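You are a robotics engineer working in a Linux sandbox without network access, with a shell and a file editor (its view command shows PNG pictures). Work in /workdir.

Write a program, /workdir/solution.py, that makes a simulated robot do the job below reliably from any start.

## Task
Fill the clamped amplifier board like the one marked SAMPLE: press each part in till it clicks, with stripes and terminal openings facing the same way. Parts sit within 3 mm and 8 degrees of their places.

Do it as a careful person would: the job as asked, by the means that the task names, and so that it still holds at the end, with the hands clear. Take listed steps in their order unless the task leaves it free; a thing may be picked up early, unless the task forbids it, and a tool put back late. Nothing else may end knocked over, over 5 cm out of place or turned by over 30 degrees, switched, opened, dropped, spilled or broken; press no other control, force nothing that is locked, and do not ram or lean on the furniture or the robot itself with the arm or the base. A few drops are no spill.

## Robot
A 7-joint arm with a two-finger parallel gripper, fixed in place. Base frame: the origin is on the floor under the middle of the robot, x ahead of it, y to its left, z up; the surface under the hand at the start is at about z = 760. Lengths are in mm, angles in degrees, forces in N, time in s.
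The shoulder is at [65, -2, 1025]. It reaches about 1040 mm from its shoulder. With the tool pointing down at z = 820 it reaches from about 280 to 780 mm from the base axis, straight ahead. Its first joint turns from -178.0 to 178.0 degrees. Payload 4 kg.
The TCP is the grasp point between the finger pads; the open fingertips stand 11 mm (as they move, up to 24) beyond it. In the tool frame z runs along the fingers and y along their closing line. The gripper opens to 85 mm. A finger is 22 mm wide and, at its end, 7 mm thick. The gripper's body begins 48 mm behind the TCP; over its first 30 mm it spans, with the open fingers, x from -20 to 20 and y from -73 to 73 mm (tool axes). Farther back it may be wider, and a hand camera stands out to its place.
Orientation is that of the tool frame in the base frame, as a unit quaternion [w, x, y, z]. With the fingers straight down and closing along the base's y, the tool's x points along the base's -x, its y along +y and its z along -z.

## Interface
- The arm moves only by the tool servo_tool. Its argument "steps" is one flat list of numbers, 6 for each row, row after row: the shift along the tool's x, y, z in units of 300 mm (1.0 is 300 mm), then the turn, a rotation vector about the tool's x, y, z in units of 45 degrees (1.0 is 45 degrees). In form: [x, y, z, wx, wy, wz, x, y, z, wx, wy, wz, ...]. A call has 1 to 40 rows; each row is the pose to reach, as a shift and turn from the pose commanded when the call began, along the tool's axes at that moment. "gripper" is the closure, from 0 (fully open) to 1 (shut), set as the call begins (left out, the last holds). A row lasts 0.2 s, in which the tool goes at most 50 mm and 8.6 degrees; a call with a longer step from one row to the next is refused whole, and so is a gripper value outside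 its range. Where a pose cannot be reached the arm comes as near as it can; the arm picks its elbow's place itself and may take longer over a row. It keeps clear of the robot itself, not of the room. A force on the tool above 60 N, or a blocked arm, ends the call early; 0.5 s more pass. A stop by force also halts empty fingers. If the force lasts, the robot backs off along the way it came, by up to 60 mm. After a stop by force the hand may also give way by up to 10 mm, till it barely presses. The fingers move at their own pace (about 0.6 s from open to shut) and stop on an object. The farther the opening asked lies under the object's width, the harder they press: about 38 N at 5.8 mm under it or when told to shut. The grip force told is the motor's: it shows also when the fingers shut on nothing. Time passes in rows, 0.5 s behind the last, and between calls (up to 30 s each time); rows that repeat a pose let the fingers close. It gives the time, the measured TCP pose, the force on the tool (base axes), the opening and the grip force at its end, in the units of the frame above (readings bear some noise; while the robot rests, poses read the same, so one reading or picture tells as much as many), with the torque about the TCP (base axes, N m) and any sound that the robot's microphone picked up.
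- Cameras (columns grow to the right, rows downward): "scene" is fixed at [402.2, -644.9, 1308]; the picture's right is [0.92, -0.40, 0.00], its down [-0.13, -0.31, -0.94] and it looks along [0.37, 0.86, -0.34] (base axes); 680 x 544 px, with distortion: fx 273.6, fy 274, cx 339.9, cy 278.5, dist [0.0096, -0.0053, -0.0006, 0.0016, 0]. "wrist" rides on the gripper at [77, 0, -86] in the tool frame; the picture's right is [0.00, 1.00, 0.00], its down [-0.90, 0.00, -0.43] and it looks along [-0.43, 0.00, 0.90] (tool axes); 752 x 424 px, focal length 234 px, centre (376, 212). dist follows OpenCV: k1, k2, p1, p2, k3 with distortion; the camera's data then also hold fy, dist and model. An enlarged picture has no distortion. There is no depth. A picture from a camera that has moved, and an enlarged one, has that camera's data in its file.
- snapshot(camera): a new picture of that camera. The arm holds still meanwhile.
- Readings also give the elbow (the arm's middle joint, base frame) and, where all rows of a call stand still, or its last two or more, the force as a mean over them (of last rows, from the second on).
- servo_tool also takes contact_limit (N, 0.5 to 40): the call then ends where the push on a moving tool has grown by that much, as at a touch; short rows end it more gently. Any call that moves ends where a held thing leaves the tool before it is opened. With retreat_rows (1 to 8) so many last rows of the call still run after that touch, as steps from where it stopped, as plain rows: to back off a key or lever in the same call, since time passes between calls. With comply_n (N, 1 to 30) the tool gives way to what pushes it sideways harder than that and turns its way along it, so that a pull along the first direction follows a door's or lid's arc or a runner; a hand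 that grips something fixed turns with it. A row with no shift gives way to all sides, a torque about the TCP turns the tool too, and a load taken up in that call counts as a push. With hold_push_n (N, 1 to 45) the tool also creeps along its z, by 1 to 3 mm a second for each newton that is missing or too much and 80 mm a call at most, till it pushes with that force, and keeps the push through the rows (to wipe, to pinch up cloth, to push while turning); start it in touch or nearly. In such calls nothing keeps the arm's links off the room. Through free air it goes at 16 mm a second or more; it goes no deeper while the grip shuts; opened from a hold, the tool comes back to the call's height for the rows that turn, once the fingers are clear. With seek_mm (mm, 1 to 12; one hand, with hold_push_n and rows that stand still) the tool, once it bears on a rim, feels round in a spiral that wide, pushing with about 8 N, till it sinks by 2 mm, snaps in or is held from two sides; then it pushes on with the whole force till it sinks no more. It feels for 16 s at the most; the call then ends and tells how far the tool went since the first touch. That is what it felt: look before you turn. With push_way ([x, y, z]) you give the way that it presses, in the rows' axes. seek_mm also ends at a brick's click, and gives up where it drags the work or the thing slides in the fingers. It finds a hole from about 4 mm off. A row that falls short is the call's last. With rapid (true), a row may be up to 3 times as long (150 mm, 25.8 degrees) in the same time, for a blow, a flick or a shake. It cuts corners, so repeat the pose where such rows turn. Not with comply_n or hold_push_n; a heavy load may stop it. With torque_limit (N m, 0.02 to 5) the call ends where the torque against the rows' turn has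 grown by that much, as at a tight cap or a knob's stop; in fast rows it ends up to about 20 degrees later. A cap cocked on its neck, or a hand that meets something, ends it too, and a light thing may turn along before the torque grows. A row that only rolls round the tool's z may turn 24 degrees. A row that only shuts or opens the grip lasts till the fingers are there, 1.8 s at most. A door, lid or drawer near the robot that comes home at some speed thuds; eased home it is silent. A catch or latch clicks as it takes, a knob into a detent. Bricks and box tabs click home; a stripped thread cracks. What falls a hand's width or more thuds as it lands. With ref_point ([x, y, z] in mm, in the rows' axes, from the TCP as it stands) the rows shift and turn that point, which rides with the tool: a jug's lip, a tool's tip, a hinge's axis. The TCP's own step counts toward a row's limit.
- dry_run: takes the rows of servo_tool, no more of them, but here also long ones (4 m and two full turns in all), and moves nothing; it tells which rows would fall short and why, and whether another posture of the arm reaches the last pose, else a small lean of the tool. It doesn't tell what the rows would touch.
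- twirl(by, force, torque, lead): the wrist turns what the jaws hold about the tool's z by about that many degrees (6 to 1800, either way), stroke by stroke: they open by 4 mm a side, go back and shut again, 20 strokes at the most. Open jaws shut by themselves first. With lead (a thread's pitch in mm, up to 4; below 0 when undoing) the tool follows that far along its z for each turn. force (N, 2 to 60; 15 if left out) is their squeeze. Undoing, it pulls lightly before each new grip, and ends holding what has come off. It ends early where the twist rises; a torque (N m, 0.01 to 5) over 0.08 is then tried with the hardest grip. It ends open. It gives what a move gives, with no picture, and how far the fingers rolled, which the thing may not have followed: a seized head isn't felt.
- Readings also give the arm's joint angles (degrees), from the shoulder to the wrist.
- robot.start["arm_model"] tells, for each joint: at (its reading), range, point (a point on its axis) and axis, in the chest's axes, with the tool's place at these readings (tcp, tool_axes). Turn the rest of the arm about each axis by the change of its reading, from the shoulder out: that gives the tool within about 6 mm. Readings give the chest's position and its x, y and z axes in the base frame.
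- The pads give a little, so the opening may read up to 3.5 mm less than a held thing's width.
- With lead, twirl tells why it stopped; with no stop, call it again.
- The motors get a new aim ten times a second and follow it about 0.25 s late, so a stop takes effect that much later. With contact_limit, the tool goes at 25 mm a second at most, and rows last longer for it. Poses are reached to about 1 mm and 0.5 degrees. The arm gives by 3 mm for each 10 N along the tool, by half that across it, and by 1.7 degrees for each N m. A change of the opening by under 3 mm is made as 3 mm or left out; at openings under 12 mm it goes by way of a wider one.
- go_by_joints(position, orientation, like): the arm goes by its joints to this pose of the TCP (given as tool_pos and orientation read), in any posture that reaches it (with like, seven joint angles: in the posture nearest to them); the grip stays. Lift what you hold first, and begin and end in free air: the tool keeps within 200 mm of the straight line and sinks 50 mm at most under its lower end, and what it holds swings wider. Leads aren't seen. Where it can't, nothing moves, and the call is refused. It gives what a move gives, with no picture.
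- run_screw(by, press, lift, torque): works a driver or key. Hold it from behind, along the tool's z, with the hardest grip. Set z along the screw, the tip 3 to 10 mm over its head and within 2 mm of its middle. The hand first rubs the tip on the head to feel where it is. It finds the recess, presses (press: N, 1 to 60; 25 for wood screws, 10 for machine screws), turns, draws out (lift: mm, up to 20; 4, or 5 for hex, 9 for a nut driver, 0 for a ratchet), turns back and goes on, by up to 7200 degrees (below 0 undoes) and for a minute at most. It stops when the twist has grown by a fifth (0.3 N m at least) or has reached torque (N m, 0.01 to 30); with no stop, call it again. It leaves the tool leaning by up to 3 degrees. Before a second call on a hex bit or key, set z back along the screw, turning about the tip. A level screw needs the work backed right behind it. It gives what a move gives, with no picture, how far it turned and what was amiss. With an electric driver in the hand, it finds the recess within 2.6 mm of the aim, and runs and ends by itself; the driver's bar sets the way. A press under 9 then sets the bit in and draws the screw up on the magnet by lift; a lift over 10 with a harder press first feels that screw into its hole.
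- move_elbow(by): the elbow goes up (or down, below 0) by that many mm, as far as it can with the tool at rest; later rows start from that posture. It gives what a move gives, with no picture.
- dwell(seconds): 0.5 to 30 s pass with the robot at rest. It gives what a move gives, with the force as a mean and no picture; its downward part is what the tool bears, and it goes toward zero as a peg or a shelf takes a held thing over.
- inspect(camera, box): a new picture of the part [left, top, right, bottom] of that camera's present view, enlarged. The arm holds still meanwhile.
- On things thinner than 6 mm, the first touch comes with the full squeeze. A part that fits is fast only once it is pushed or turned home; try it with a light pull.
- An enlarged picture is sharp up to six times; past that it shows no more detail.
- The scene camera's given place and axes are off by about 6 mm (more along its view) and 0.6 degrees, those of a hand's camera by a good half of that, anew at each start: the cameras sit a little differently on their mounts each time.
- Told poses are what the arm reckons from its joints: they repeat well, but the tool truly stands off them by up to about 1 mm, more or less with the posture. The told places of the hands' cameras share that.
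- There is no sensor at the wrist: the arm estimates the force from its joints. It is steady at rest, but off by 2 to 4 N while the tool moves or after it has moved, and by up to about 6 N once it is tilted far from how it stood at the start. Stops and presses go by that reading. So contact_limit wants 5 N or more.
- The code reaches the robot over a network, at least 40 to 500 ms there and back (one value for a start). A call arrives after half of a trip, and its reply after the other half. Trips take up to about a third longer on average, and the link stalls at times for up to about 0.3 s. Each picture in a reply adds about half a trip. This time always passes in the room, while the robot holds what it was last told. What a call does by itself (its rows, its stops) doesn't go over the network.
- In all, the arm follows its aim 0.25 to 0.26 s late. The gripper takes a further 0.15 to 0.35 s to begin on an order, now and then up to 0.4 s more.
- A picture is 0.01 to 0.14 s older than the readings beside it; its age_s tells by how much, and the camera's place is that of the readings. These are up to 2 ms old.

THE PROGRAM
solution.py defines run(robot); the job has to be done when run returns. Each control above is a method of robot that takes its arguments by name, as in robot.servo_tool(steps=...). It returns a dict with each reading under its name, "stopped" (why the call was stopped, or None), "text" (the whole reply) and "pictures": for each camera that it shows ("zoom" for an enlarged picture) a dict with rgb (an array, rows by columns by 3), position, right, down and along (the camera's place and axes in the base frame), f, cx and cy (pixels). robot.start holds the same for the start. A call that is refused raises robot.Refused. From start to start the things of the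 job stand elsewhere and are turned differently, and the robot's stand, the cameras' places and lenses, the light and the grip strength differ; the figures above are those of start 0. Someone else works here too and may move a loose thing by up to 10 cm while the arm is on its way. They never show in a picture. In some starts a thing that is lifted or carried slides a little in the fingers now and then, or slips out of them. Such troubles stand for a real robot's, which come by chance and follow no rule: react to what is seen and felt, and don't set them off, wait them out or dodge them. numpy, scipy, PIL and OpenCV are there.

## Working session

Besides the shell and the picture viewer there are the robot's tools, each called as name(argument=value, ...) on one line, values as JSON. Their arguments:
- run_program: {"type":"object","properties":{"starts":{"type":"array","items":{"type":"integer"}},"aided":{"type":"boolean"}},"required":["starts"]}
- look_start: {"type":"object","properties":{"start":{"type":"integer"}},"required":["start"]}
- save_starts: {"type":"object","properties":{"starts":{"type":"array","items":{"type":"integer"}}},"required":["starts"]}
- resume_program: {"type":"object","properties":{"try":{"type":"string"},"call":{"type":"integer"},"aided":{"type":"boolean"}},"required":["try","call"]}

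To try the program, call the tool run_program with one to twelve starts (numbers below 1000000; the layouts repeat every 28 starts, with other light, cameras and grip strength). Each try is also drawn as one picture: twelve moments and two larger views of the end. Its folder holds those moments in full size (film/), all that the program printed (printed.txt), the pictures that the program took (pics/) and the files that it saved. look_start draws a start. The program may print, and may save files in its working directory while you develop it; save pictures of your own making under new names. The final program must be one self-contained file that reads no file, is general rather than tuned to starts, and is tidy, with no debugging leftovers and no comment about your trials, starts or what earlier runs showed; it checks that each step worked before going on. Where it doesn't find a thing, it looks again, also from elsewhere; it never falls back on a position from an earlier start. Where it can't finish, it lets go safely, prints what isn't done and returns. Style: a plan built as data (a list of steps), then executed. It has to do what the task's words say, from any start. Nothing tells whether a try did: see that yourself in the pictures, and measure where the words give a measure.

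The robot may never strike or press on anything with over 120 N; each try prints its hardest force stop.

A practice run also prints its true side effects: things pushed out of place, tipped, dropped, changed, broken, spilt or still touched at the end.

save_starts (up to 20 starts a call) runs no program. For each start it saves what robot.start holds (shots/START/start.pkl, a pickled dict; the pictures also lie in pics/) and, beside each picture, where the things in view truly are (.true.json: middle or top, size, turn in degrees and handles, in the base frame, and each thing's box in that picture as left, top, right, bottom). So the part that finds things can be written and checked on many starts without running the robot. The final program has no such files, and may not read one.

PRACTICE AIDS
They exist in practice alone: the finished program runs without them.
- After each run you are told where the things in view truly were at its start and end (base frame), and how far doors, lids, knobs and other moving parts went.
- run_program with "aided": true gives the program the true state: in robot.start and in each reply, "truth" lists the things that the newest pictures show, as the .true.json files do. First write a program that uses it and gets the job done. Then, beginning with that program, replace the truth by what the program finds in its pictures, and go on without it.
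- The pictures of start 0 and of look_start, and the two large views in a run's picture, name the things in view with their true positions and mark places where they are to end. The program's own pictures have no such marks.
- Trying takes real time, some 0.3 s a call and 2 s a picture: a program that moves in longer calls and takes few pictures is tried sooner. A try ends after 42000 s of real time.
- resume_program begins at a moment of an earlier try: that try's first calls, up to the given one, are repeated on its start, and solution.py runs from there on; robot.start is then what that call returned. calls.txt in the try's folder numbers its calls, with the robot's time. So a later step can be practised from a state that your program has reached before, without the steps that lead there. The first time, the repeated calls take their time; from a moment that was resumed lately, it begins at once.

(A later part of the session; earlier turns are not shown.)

View /workdir/runs/019_start6/g.jpg

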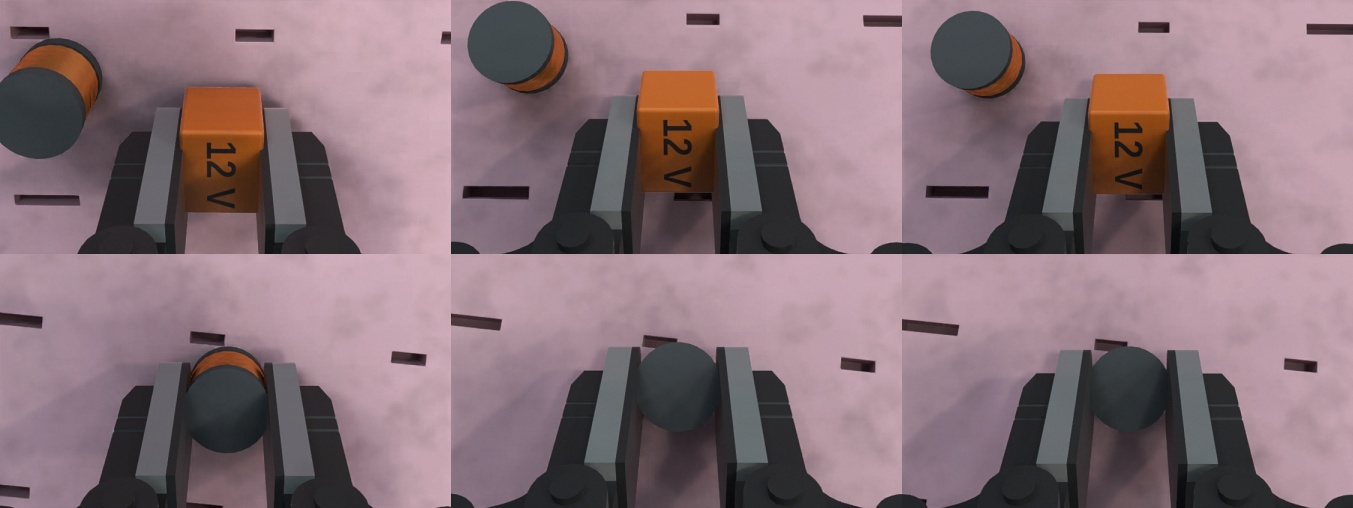

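```bash
cd /workdir; wc -l src/* dev/*; cat dev/build.sh
```

```text
   255 src/p1_base.py
   181 src/p2_camera.py
   285 src/p3_shapes.py
    57 src/p3b_hand.py
   137 src/p4_fit.py
   194 src/p5_bench.py
   178 src/p5b_setup.py
   127 src/p6_eyes.py
   182 src/p7_plan.py
   284 src/p8_job.py
    60 dev/ba.py
     2 dev/build.sh
    37 dev/calib0.py
    23 dev/ds.py
    16 dev/dv.py
    21 dev/e1.py
    21 dev/ex1.py
    15 dev/ex2.py
    68 dev/ex3.py
    76 dev/ex4.py
    13 dev/ex5.py
    19 dev/grip_meas.py
    24 dev/ld.py
    27 dev/lib0.py
     2 dev/mk.sh
    11 dev/mont.py
    26 dev/ph1.py
    15 dev/ph2.py
    27 dev/ph3.py
    27 dev/ph4.py
    32 dev/ph5.py
    36 dev/ph_common.py
    16 dev/res.py
    14 dev/rp.py
     9 dev/t1.py
    16 dev/t2.py
    24 dev/t3.py
    48 dev/t4.py
    64 dev/t5.py
    30 dev/t6.py
    24 dev/t7.py
    14 dev/t8.py
    12 dev/t9.py
    80 dev/trace.py
  2829 total
#!/bin/bash
cd /workdir; cat $(ls src/p*.py | LC_ALL=C sort) "$@" > solution.py; python -c "import ast;ast.parse(open('solution.py').read())"
```

```bash
cd /workdir; cat src/p1_base.py src/p2_camera.py src/p3_shapes.py
```

```text
from functools import cache, cached_property, partial
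from itertools import product, takewhile

import cv2
import numpy as np
from scipy import ndimage
from scipy.optimize import least_squares
from scipy.spatial import cKDTree
from scipy.spatial.transform import Rotation

# ---------------------------------------------------------------- geometry

X, Y, Z = np.eye(3)
DOWN = np.diag([-1.0, 1.0, -1.0])


class Trouble(Exception):
    """A step did not work out; the scene has to be looked at afresh."""


def rot(vector):
    """Rotation matrices from rotation vectors in degrees."""
    return Rotation.from_rotvec(np.radians(vector)).as_matrix()


def rotvec(matrix):
    return np.degrees(Rotation.from_matrix(matrix).as_rotvec())


def about(axis, degrees):
    return rot(np.multiply.outer(degrees, axis))


def unit(v):
    return v / np.maximum(np.linalg.norm(v, axis=-1, keepdims=True), 1e-9)


def wrap(degrees, period=360.0):
    return (degrees + period / 2) % period - period / 2


def heading(v):
    return np.degrees(np.arctan2(v[1], v[0]))


def angle(a, b):
    return np.degrees(np.arccos(np.clip(unit(a) @ unit(b), -1, 1)))


def shortest_turn(a, b):
    """Rotation vector that takes direction a to direction b."""
    return unit(np.cross(a, b)) * angle(a, b)


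class Pose:
    """A rigid transform: origin p and axes R."""

    def __init__(self, p=(0, 0, 0), R=np.eye(3)):
        self.p, self.R = np.array(p, float), np.array(R, float)

    def __matmul__(self, other):
        if isinstance(other, Pose):
            return Pose(self.p + self.R @ other.p, self.R @ other.R)
        return np.asarray(other, float) @ self.R.T + self.p

    def inv(self):
        return Pose(-self.R.T @ self.p, self.R.T)

    def shifted(self, shift):
        return Pose(self.p + shift, self.R)

    def nudged(self, step):
        """Shifted by step[:3] and turned about its own origin by step[3:], both in outer axes."""
        return Pose(self.p + step[:3], rot(step[3:]) @ self.R)

    def at_height(self, z):
        return Pose([*self.p[:2], z], self.R)


def angle_between(a, b):
    """By how many degrees two poses are turned against each other."""
    return np.degrees(np.arccos(np.clip(((a.R * b.R).sum() - 1) / 2, -1, 1)))


def tool_axes(yaw, lean=0.0):
    """Fingers down, camera toward yaw + 180; a positive lean lifts the camera's side."""
    return about(Z, yaw) @ about(Y, lean) @ DOWN


def swing_twist(R):
    """Splits a tool orientation into a tilt (rotation vector) and a yaw."""
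    swing = shortest_turn(-Z, R[:, 2])
    return swing, heading((rot(-swing) @ R @ DOWN)[:, 0])


# ---------------------------------------------------------------- arm


class Kinematics:
    """The arm's joint model, for telling beforehand which poses are within easy reach."""

    def __init__(self, start):
        model = start["arm_model"]
        chest = Pose(start["chest position"], np.array(start["chest axes"]).T)
        self.zero = np.array(model["at"])
        self.low, self.high = np.array(model["range"]).T
        self.points = chest @ model["point"]
        self.axes = unit(np.array(model["axis"]) @ chest.R.T)
        self.tool = chest @ Pose(model["tcp"], rot(rotvec(np.array(model["tool_axes"]).T)))

    def forward(self, joints):
        """The tool's pose and its Jacobian, with turns in degrees."""
        turns = rot(self.axes * (joints - self.zero)[:, None])
        R, p, axes, points = np.eye(3), np.zeros(3), [], []
        for turn, axis, point in zip(turns, self.axes, self.points):
            axes.append(R @ axis)
            points.append(p + R @ point)
            R = R @ turn
            p = points[-1] - R @ point
        tool, axes = Pose(p, R) @ self.tool, np.array(axes)
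        return tool, np.hstack([np.radians(np.cross(axes, tool.p - points)), axes]).T

    def follow(self, joints, poses):
        """Joint angles after tracking the poses, and the least margin to a limit on the way."""
        weight = np.array([0.2, 0.2, 0.2, 1, 1, 1])
        joints, margin = np.array(joints, float), np.inf
        for goal in poses:
            for _ in range(12):
                tool, jacobian = self.forward(joints)
                error = weight * np.r_[goal.p - tool.p, rotvec(goal.R @ tool.R.T)]
                if np.abs(error).max() < 0.1:
                    break
                J = weight[:, None] * jacobian
                inverse = J.T @ np.linalg.inv(J @ J.T + 0.003 * np.eye(6))
                step = inverse @ error
                joints = joints + step * min(1, 25 / np.abs(step).max())
            else:
                return joints, -np.inf
            room = np.minimum(joints - self.low, self.high - joints)
            margin = min(margin, room.min(), joints[3] - 12, joints[5] - 6)
        return joints, margin

    def seed(self, pose):
        """A rough elbow-up posture for the pose."""
        azimuth = heading(pose.p)
        return np.array([azimuth, 50, 0, 65, 0, 65, wrap(swing_twist(pose.R)[1] - azimuth + 180)])

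    def margin(self, *poses):
        """How many degrees the joints keep from their limits through these poses."""
        first = poses[0]
        joints = self.seed(first)
        return self.follow(joints, poses)[1]


def blend(a, b, laps=0, step=40.0, turn=7.5):
    """Poses along the straight way from a to b, with extra whole turns of the yaw."""
    (swing_a, yaw_a), (swing_b, yaw_b) = swing_twist(a.R), swing_twist(b.R)
    twist = wrap(yaw_b - yaw_a) + 360 * laps
    turning = abs(twist) + np.linalg.norm(swing_b - swing_a)
    count = int(np.ceil(max(1, np.linalg.norm(b.p - a.p) / step, turning / turn)))
    return [Pose(a.p + t * (b.p - a.p), rot(swing_a + t * (swing_b - swing_a)) @ tool_axes(yaw_a + t * twist))
            for t in np.arange(1, count + 1) / count]


class Arm:
    """Moves the tool along poses given in the base frame; `aim` is the pose that was last commanded."""

    def __init__(self, robot):
        self.robot = robot
        self.kinematics = Kinematics(robot.start)
        self.bias, self.clicks = np.zeros(3), 0
        self.note(robot.start)
        self.aim, self.samples = self.pose, 1

    def note(self, reply):
        w, x, y, z = reply["orientation"]
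        self.pose = Pose(reply["tool_pos"] + self.bias, Rotation.from_quat([x, y, z, w]).as_matrix())
        self.joints = np.array(reply["joint angles"])
        self.opening = reply["opening"]
        self.clicks += any(sound in str(reply.get("heard")) for sound in ("snap", "click"))

    def adjust(self, seen):
        """Takes in the tool's pose as a picture's data tell it, which is finer than the readings."""
        self.bias += 0.1 * (seen.p - self.pose.p)
        self.pose = seen

    def run(self, poses, **options):
        """Runs the poses as rows; returns why that was stopped, or None."""
        for first in range(0, len(poses), 40):
            rows = [self.aim.inv() @ pose for pose in poses[first:first + 40]]
            steps = np.concatenate([np.r_[row.p / 300, rotvec(row.R) / 45] for row in rows])
            reply = self.robot.servo_tool(steps=steps.tolist(), **options)
            self.note(reply)
            self.aim = poses[first + len(rows) - 1]
            if reply["stopped"] or np.linalg.norm(self.aim.p - self.pose.p) > 8:
                self.aim, self.samples = self.pose, 0
                return reply["stopped"] or "it fell short"
        return None

    def way(self, goals, step=40.0):
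        """Rows through the goals, each leg turning the way round that the wrist allows."""
        rows, here, joints = [], self.aim, self.joints
        for goal in goals:
            twist = wrap(swing_twist(goal.R)[1] - swing_twist(here.R)[1])
            options = []
            for laps in (0, -np.sign(twist)):
                leg = blend(here, goal, laps, step)
                options.append((*self.kinematics.follow(joints, leg[:-1:2] + leg[-1:]), leg))
                if options[-1][1] > 0:
                    break
            joints, _, leg = max(options, key=lambda option: option[1])
            rows, here = rows + leg, goal
        return rows

    def move(self, *goals, step=40.0, **options):
        """Goes through free air, where the readings also tell what pose is commanded."""
        stopped = self.run(self.way(goals, step), **options)
        if stopped:
            raise Trouble(f"the arm was stopped on its way: {stopped}")
        error = np.r_[self.pose.p - self.aim.p, rotvec(self.pose.R @ self.aim.R.T)]
        self.samples = 1 if np.abs(error).max() > 1.6 else min(self.samples + 1, 4)
        self.aim = self.aim.nudged(error / self.samples)

    def lower(self, goal, past=0.0, limit=6.0):
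        """Goes straight down to `past` mm under the goal, or to a touch; returns the height left above the goal."""
        start = (self.aim.p - goal.p)[2]
        heights = np.r_[np.arange(start - 3, 9, -3), np.arange(min(start - 1, 8), -past, -1.0), -past]
        if self.run([goal.shifted(height * Z) for height in heights], contact_limit=limit):
            self.aim = goal.at_height(self.pose.p[2])
        return (self.pose.p - goal.p)[2]

    def rise(self, height):
        """Goes straight up, gently at first."""
        start = self.aim
        stopped = self.run([start.shifted(z * Z) for z in (2, 5, 10, 18, 30, 55, 80) if z < height]
                           + [start.shifted(height * Z)])
        if stopped:
            raise Trouble(f"the arm could not rise: {stopped}")

    def seek(self, force):
        """Feels round for an opening underneath and pushes down into it."""
        self.run([self.aim] * 2, hold_push_n=force, seek_mm=3, push_way=(-self.aim.R[2]).tolist())
        self.aim, self.samples = self.pose, 0

    def open_to(self, opening):
        self.run([self.aim], gripper=closure(opening))

    def raise_elbow(self):
        if abs(self.joints[2]) > 25:
            self.note(self.robot.move_elbow(by=150))


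def closure(opening):
    """The gripper's setting for an opening."""
    return float(np.clip(1 - (opening - 0.4) / 85, 0, 1))


# ---------------------------------------------------------------- pictures

MOUNT = Pose([76.8, 0, -85.9], about(Y, -25.5) @ about(Z, 90))
WIDTH, HEIGHT, FOCAL = 752, 424, 234.0
PAINTS = ["red", "blue", "yellow", "orange", "green", "purple", "dark", "grey", "white", "metal", "pin", "any"]
HUES = {"red": (358, 13), "blue": (212, 18), "yellow": (48, 13), "orange": (22, 13), "green": (135, 40),
        "purple": (270, 26)}


def sample(image, uv, border=0.0):
    """Bilinear image values at picture coordinates of any shape."""
    flat = np.nan_to_num(uv.reshape(-1, 2) - 0.5, nan=-9).clip(-9, 9999).astype(np.float32)
    count = len(flat)
    grid = np.zeros((count // 1000 + 1, 1000, 2), np.float32)
    grid.reshape(-1, 2)[:count] = flat
    values = cv2.remap(image, grid, None, cv2.INTER_LINEAR, borderValue=(border,) * 4)
    return values.reshape(-1, *image.shape[2:])[:count].reshape(uv.shape[:-1] + image.shape[2:])


def blur(image, sigma):
    return cv2.GaussianBlur(image, (0, 0), sigma)


def disc(radius):
    span = np.arange(-int(radius), int(radius) + 1)
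    return (np.hypot(*np.meshgrid(span, span)) <= radius + 0.3).astype(np.uint8)


def morph(mask, operation, radius):
    return cv2.morphologyEx(mask.astype(np.uint8), operation, disc(radius)) > 0


def ramp(values, zero, one):
    return np.clip((values - zero) / (one - zero), 0, 1)


def pink(rgb):
    r, g, b = np.moveaxis(rgb + 1.0, -1, 0)
    return (r > 1.12 * g) & (b > g + 0.15 * (r - g)) & (b < 1.05 * r) & (g > 0.55 * r) & (r > 60)


def crimson(rgb):
    r, g, b = np.moveaxis(rgb + 1.0, -1, 0)
    return (r > 1.4 * g) & (r > 1.35 * b) & (r > 45) & ~pink(rgb)


class View:
    """A picture with its camera's place, and the maps that are made from it."""

    def __init__(self, picture, correction=Pose(), balance=1.0):
        axes = np.array([picture["right"], picture["down"], picture["along"]]).T
        told = Pose(picture["position"], rot(rotvec(axes)))
        self.pose, self.tool = told @ correction, told @ MOUNT.inv()
        self.f, self.centre = picture["f"], np.array([picture["cx"], picture["cy"]])
        self.raw = picture["rgb"]
        rgb = self.raw * balance
        self.rgb = (rgb * 185 / max(np.percentile(rgb[::4, ::4].max(-1), 75), 30)).astype(np.float32)
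        self.size = np.array(rgb.shape[1::-1])

    def project(self, points, pose=None):
        pose = pose or self.pose
        local = (points - pose.p) @ pose.R
        return local[..., :2] / np.maximum(local[..., 2:], 1e-3) * self.f + self.centre

    def rays(self, uv):
        flat = (uv - self.centre) / self.f
        return np.concatenate([flat, np.ones_like(flat[..., :1])], -1) @ self.pose.R.T

    def ground(self, uv, z):
        """Where the rays through these pixels meet the level z."""
        rays = self.rays(uv)
        return self.pose.p + rays * ((z - self.pose.p[2]) / np.minimum(rays[..., 2:], -1e-3))

    def inside(self, uv, rim=2):
        return ((uv > rim) & (uv < self.size - rim)).all(-1)

    def scale(self, point):
        """Pixels per mm at that point."""
        return self.f / max((point - self.pose.p) @ self.pose.R[:, 2], 1.0)

    def furnish(self, blocks, target):
        """Notes for each pixel which known block it shows, how far that is off, and its paint."""
        self.zoom = self.scale(target)
        rays = self.rays(np.indices(self.size // 2).T * 2.0 + 1)
        depth, owner = np.full(rays.shape[:2], 3000, np.float32), np.zeros(rays.shape[:2], np.uint8)
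        for number, block in enumerate(blocks, 1):
            uv = self.project(block.corners()) / 2
            (left, top), (right, bottom) = np.clip([uv.min(0), uv.max(0) + 2], 0, self.size // 2).astype(int)
            window = np.s_[top:bottom, left:right]
            reach = block.hit(self.pose.p, rays[window])
            owner[window][reach < depth[window]] = number
            depth[window] = np.minimum(depth[window], reach)
        self.depth, owner = (image.repeat(2, 0).repeat(2, 1) for image in (depth, owner))
        self.backdrop = np.array(["dark"] + [block.paint for block in blocks])[owner]
        return self

    def hidden(self, points):
        """Whether known blocks stand between the camera and the points."""
        u, v = np.moveaxis(np.clip(self.project(points), 0, self.size - 1).astype(int), -1, 0)
        return self.depth[v, u] < (points - self.pose.p) @ self.pose.R[:, 2] - 2.5

    def shows(self, points, rim=2):
        return self.inside(self.project(points), rim) & ~self.hidden(points)

    @cached_property
    def tone(self):
        return blur(np.log(self.rgb + 12), max(0.7, 0.13 * self.zoom))

    @cached_property
    def slopes(self):
        """The strength of the picture's edges against its grain, and twice their normals' angle."""
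        smooth = blur(self.tone, max(0.7, 0.13 * self.zoom))
        across, down = cv2.Sobel(smooth, -1, 1, 0), cv2.Sobel(smooth, -1, 0, 1)
        xx, xy, yy = (across * across).sum(-1), (across * down).sum(-1), (down * down).sum(-1)
< truncated lines 372-432 >
...here(self.backdrop == "dark", np.minimum(news, 0.5), news)
                news = np.where(self.bare, 0.5 if name == "grey" else -0.3, news)
            news = {"any": 0.3 + 0.4 * news, "pin": 0}.get(name, news)
            maps.append(match[name] * (1 + news) - 1)
        return np.stack(maps, -1).astype(np.float32)


# ---------------------------------------------------------------- shapes of the parts

PIN = 6.0
PIN_WIDTH = 1.4
SHARP, OUTLINE = 0, 1


class Box:
    """A solid block between two corners, given in a frame."""

    def __init__(self, frame, low, high, paint=""):
        low, high = np.array(low, float), np.array(high, float)
        self.pose, self.half, self.paint = frame @ Pose((low + high) / 2), np.abs(high - low) / 2, paint

    def corners(self):
        return self.pose @ (self.half * (np.indices((2, 2, 2)).reshape(3, -1).T * 2 - 1))

    def distance(self, points):
        """Distance of the points from the block, negative inside it."""
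        gap = np.abs(self.pose.inv() @ points) - self.half
        return np.linalg.norm(np.maximum(gap, 0), axis=-1) + np.minimum(gap.max(-1), 0)

    def hit(self, origin, rays):
        """After how many of their own lengths the rays enter the block."""
        start, slope = self.pose.inv() @ origin, 1 / (rays @ self.pose.R + 1e-9)
        middle, span = -start * slope, self.half * np.abs(slope)
        enter, leave = (middle - span).max(-1), (middle + span).min(-1)
        return np.where((enter < leave) & (enter > 0), enter, np.inf)

    def top(self):
        return self.pose.p[2] + self.half[2]


def rectangle(width, depth, z=0.0):
    return np.array([[-1, -1, 0], [1, -1, 0], [1, 1, 0], [-1, 1, 0]]) * [width / 2, depth / 2, 0] + z * Z


def circle(radius, sides, z=0.0):
    return radius * about(Z, np.arange(sides) * 360 / sides) @ X + z * Z


def spread(length, pitch):
    """Evenly spread fractions of a length, about a pitch apart."""
    count = max(1, int(round(length / pitch)))
    return (np.arange(count) + 0.5) / count


class Shape:
    """Sample points on a thing's painted faces and on its edges.

    skin rows: point, normal, area, paint.
    edge rows: point, tangent, both faces' normals, SHARP or OUTLINE, weight, and a gate with its limit:
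    the sample is hidden by the thing itself unless the cosine between gate and line of sight exceeds the limit.
    """

    def __init__(self, pitch):
        self.pitch, self.skin, self.edges = pitch, [], []

    def dot(self, point, normal, area, paint):
        name = paint(point, normal) if callable(paint) else paint
        self.skin.append([*point, *normal, area, PAINTS.index(name)])

    def line(self, a, b, normal, other, kind=SHARP, weight=1.0, gate=Z, limit=-2.0):
        a, b = np.array(a, float), np.array(b, float)
        length = np.linalg.norm(b - a)
        steps = spread(length, self.pitch)
        for t in steps:
            self.edges.append([*(a + t * (b - a)), *((b - a) / length), *normal, *other, kind,
                               weight * length / len(steps), *gate, limit])

    def mark(self, corners, normal, weight=1.0):
        """The border of a mark on a flat face."""
        for a, b in zip(corners, np.roll(corners, -1, 0)):
            self.line(a, b, normal, normal, weight=weight)

    def block_edges(self, low, high, bevel=0.2):
        middle, half = np.add(low, high) / 2, np.subtract(high, low) / 2
        for axis in range(3):
            along, one, two = np.roll(np.eye(3), -axis, 0)
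            for a, b in ((one, two), (one, -two), (-one, two), (-one, -two)):
                centre = middle + (a + b) * (half - bevel)
                self.line(centre - along * half, centre + along * half, a, b)

    def block_faces(self, low, high, paint):
        middle, size = np.add(low, high) / 2, np.subtract(high, low)
        for axis in range(3):
            normal, one, two = np.roll(np.eye(3), -axis, 0)
            across, along = spread(size @ one, self.pitch) - 0.5, spread(size @ two, self.pitch) - 0.5
            area = (size @ one) * (size @ two) / len(across) / len(along)
            for side, s, t in product((-1, 1), across, along):
                self.dot(middle + size * (side * normal / 2 + s * one + t * two), side * normal, area, paint)

    def ring(self, radius, z, first, second, weight=1.0):
        """A circular edge between two faces whose normals are given as (outward, upward)."""
        sides = max(8, int(2 * np.pi * radius / self.pitch))
        for out in circle(1, sides):
            self.edges.append([*(out * radius + z * Z), -out[1], out[0], 0, *(first[0] * out + first[1] * Z),
                               *(second[0] * out + second[1] * Z), SHARP, weight * 2 * np.pi * radius / sides, *Z, -2])

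    def lathe(self, profile, paint):
        """A round body from its (radius, height) profile, given from the bottom up."""
        profile = np.array(profile, float)
        normals = unit(np.diff(profile, axis=0)[:, ::-1] * [1, -1])
        for (radius, z), first, second in zip(profile[1:-1], normals, normals[1:]):
            self.ring(radius, z, first, second)
        for a, b, normal in zip(profile, profile[1:], normals):
            length = np.linalg.norm(b - a)
            steps = spread(length, self.pitch)
            for radius, z in a + steps[:, None] * (b - a):
                sides = max(3, int(round(2 * np.pi * radius / self.pitch)))
                for out in circle(1, sides):
                    area = 2 * np.pi * radius / sides * length / len(steps)
                    self.dot(out * radius + z * Z, normal[0] * out + normal[1] * Z, area, paint)
            if normal[0] > 0.9:
                outs = circle(1, 48 if self.pitch < 2 else 16)
                for before, out, after in zip(np.roll(outs, 1, 0), outs, np.roll(outs, -1, 0)):
                    self.line(out * a[0] + a[1] * Z, out * b[0] + b[1] * Z, unit(before + out), unit(out + after),
                              OUTLINE)

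    def pin(self, x, width, shade):
        """A pin under a body that reaches about `shade` mm beyond it."""
        corners = rectangle(width, PIN_WIDTH)
        for top, corner in product(np.arange(0, PIN, 2.0), corners):
            at = corner + [x, 0, -top]
            self.line(at, at - 2 * Z, X * np.sign(corner), Y * np.sign(corner), OUTLINE, 1.5, -Z,
                      -np.sin(np.arctan((top + 0.3) / shade)))
        for depth in (0.6 * PIN, 0.9 * PIN) if self.pitch < 2 else ():
            self.dot([x, 0, -depth], -Z, 40, "pin")
        tip = corners + [x, 0, -PIN]
        for a, b in zip(tip, np.roll(tip, -1, 0)):
            self.line(a, b, unit(np.cross(b - a, Z)), -Z, OUTLINE, 1.5, -Z, -np.sin(np.arctan(PIN / shade)))

    def finish(self):
        self.skin = np.array(self.skin, np.float32).reshape(-1, 8)
        self.edges = np.array(self.edges, np.float32)
        return self


class Kind:
    """A kind of part. Its frame: origin under the body's middle, z up, x along its row of pins."""

    def __init__(self, name, style, size, paint, spacing=0.0, pin_width=PIN_WIDTH):
        self.name, self.style, self.paint, self.spacing, self.pin_width = name, style, paint, spacing, pin_width
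        self.size = np.array(size, float)
        self.width, self.depth, self.height = size
        self.low, self.high = self.size * [-0.5, -0.5, 0], self.size * [0.5, 0.5, 1]
        self.round = style in ("can", "choke", "knob")
        self.keyed = style in ("can", "terminal")
        self.pin = PIN if spacing else 0.0
        self.middle = Z * self.height / 2
        self.rough, self.fine = self.build(max(2.5, self.width / 7)), self.build(1.0)
        base = circle(self.width / 2, 16) if self.round else rectangle(self.width, self.depth)
        self.body = np.vstack([base, base + self.height * Z])
        self.tips = np.array([[x, 0, -self.pin] for x in (-spacing / 2, spacing / 2)])
        self.hull = np.vstack([self.body, self.tips])
        self.cloud = np.vstack([self.hull, self.tips * [1, 1, 0.5]] + [base + t * self.height * Z for t in (0.25, 0.5, 0.75)])
        self.points = np.vstack([self.fine.skin[:, :3]] + [self.tips * [1, 1, t] for t in (0.2, 0.4, 0.75, 1)])
        rolls = np.arange(0, 360, 10 if self.round and spacing else 180)
        turns = np.concatenate([about(Z, rolls), about(X, 180) @ about(Z, rolls)])
        if abs(self.depth - self.height) < 4 and not self.round:
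            turns = np.concatenate([turns, about(X, 90) @ turns])
        slips = np.arange(-6, 6.1, 1) if style == "fins" else [0]
        self.twins = [Pose(self.middle + slip * X, turn) @ Pose(-self.middle) for turn in turns for slip in slips]

    def build(self, pitch):
        shape = Shape(pitch)
        getattr(self, "build_" + self.style)(shape)
        for x in (-self.spacing / 2, self.spacing / 2) if self.spacing else ():
            shape.pin(x, self.pin_width, (self.width + self.depth) / 4)
        return shape.finish()

    def chamfered(self, chamfer):
        radius, top = self.width / 2, self.height
        return [(0, 0), (radius - chamfer, 0), (radius, chamfer), (radius, top - chamfer), (radius - chamfer, top),
                (0, top)]

    def build_block(self, shape):
        shape.block_edges(self.low, self.high)
        shape.block_faces(self.low, self.high, self.paint)

    def build_terminal(self, shape):
        """A block with two brass screws on top and two openings toward -y."""
        def paint(point, normal):
            near = abs(abs(point[0]) - 5) < 2.4
            if near and normal[2] > 0.5 and abs(point[1]) < 2.4:
                return "yellow"
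            return "dark" if near and normal[1] < -0.5 and 2 < point[2] < 8 else "grey"
        shape.block_edges(self.low, self.high)
        shape.block_faces(self.low, self.high, paint)
        for x in (-5, 5):
            shape.mark(circle(2.4, 8, self.height) + x * X, Z)
            shape.mark(rectangle(5, 6)[:, [0, 2, 1]] + [x, -self.depth / 2, 5], -Y)

    def build_can(self, shape):
        """A sleeved cylinder with a bare top and a white stripe toward +x."""
        radius, stripe = self.width / 2, 28.0
        lid = 0.82 * radius - 1

        def paint(point, normal):
            if normal[2] > 0.9 and np.hypot(*point[:2]) < lid:
                return "metal"
            return "white" if normal[2] > -0.9 and abs(heading(point)) < stripe else self.paint
        shape.lathe(self.chamfered(0.2 + radius / 14), paint)
        shape.ring(lid, self.height, (0, 1), (0, 1))
        for out in about(Z, np.array([-stripe, stripe])) @ X:
            shape.line(out * radius + Z, out * radius + Z * (self.height - 1), out, out, weight=1.5)

    def build_choke(self, shape):
        """Copper windings between two dark flanges."""
        radius, top, flange = self.width / 2, self.height, 3.0
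        shape.lathe([(0, 0), (radius, 0), (radius, flange), (radius, top - flange), (radius, top), (0, top)],
                    lambda point, normal: "orange" if flange < point[2] < top - flange else "dark")

    def build_knob(self, shape):
        """A ribbed cylinder with a bore underneath."""
        def paint(point, normal):
            if normal[2] < -0.9 and np.hypot(*point[:2]) < 3:
                return "dark"
            return "grey" if abs(normal[2]) > 0.9 else "any"
        shape.lathe(self.chamfered(1.0), paint)
        shape.ring(3.4, 0, (0, -1), (0, -1), weight=2.0)

    def build_fins(self, shape):
        """A base plate with eight fins across it."""
        plate, fin = 4.0, 1.6
        pitch = (self.width - fin) / 7

        def paint(point, normal):
            aside = abs(wrap(point[0] - pitch / 2, pitch))
            if point[2] < plate or abs(normal[0]) > 0.5 or (shape.pitch < 2 and aside < 0.7):
                return "metal"
            return "dark" if shape.pitch < 2 and aside > 1.7 else "any"
        shape.block_faces(self.low, self.high, paint)
        shape.block_edges(self.low, [*self.high[:2], plate], bevel=0)
        shape.edges = [edge for edge in shape.edges if edge[2] < plate - 0.2]
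        for x, side in product(np.linspace(-1, 1, 8) * (self.width - fin) / 2, (-1, 1)):
            at = np.array([x + side * fin / 2, self.depth / 2, self.height])
            outer = abs(at[0]) > self.width / 2 - 0.1
            weight = 1.0 if outer else 0.3
            shape.line(at * [1, -1, 1], at, Z, side * X if outer else Z, weight=weight)
            for way in (-1, 1):
                top = at * [1, way, 1]
                shape.line([*top[:2], plate], top, way * Y, side * X if outer else way * Y, weight=weight)

    def rests(self):
        """The ways it can lie or stand, before turning about the vertical."""
        rolls = {"can": range(0, 360, 45), "choke": (0, 45, 90, 135), "knob": (0,), "terminal": (0, 90, 180)}
        lying = [about(X, 90) @ about(Z, roll) for roll in rolls.get(self.style, (0, 90))]
        return np.array(lying + [np.eye(3), about(X, 180)])


RED_FUSE = Kind("red fuse", "block", (19, 5, 12), "red", 9.2, 5.2)
BLUE_FUSE = Kind("blue fuse", "block", (19, 5, 12), "blue", 9.2, 5.2)
FILM = Kind("film capacitor", "block", (18, 10, 15), "yellow", 11)
RELAY = Kind("relay", "block", (20, 16, 16), "orange", 12)
TERMINAL = Kind("terminal block", "terminal", (20, 12, 15), "grey", 10)
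GREEN_CAN = Kind("green capacitor", "can", (13, 13, 20), "green", 5.2)
PURPLE_CAN = Kind("purple capacitor", "can", (13, 13, 20), "purple", 5.2)
BIG_CAN = Kind("large capacitor", "can", (25, 25, 35.2), "dark", 10)
CHOKE = Kind("choke", "choke", (18, 18, 18.4), "orange", 8)
HEAT_SINK = Kind("heat sink", "fins", (40, 22, 29), "metal", 24)
KNOB = Kind("knob", "knob", (16, 16, 16), "grey")
KINDS = [RED_FUSE, BLUE_FUSE, FILM, RELAY, GREEN_CAN, PURPLE_CAN, CHOKE, BIG_CAN, HEAT_SINK, TERMINAL, KNOB]


class Place:
    """A place on the board's drawing, and the kinds of parts that fit its holes."""

    def __init__(self, name, x, y, *kinds):
        self.name, self.at, self.kinds = name, Pose([x, y, KNOB_SEAT if KNOB in kinds else 0]), kinds


KNOB_SEAT = 10.5
FUSES, SLIM_CANS = (RED_FUSE, BLUE_FUSE), (GREEN_CAN, PURPLE_CAN)
PLACES = [Place("C1", -82, 45, BIG_CAN), Place("C2", -42, 45, BIG_CAN), Place("HS1", 7, 45, HEAT_SINK),
          Place("L1", 54, 45, CHOKE), Place("L2", 86, 45, CHOKE),
          Place("F1", -88, 3, *FUSES), Place("F2", -60, 3, *FUSES),
          Place("C3", -33, 3, *SLIM_CANS), Place("C5", -9, 3, *SLIM_CANS), Place("C6", 15, 3, *SLIM_CANS),
          Place("C4", 39, 3, *SLIM_CANS), Place("C7", 64, 3, FILM), Place("C8", 90, 3, FILM),
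          Place("J1", -86, -40, TERMINAL), Place("K1", -50, -40, RELAY), Place("K2", -14, -40, RELAY),
          Place("J2", 22, -40, TERMINAL), Place("VOL", 56, -40, KNOB), Place("BASS", 88, -40, KNOB)]
HOLES = np.array([place.at.p + tip * [1, 1, 0] for place in PLACES if KNOB not in place.kinds
                  for tip in place.kinds[0].tips])
```

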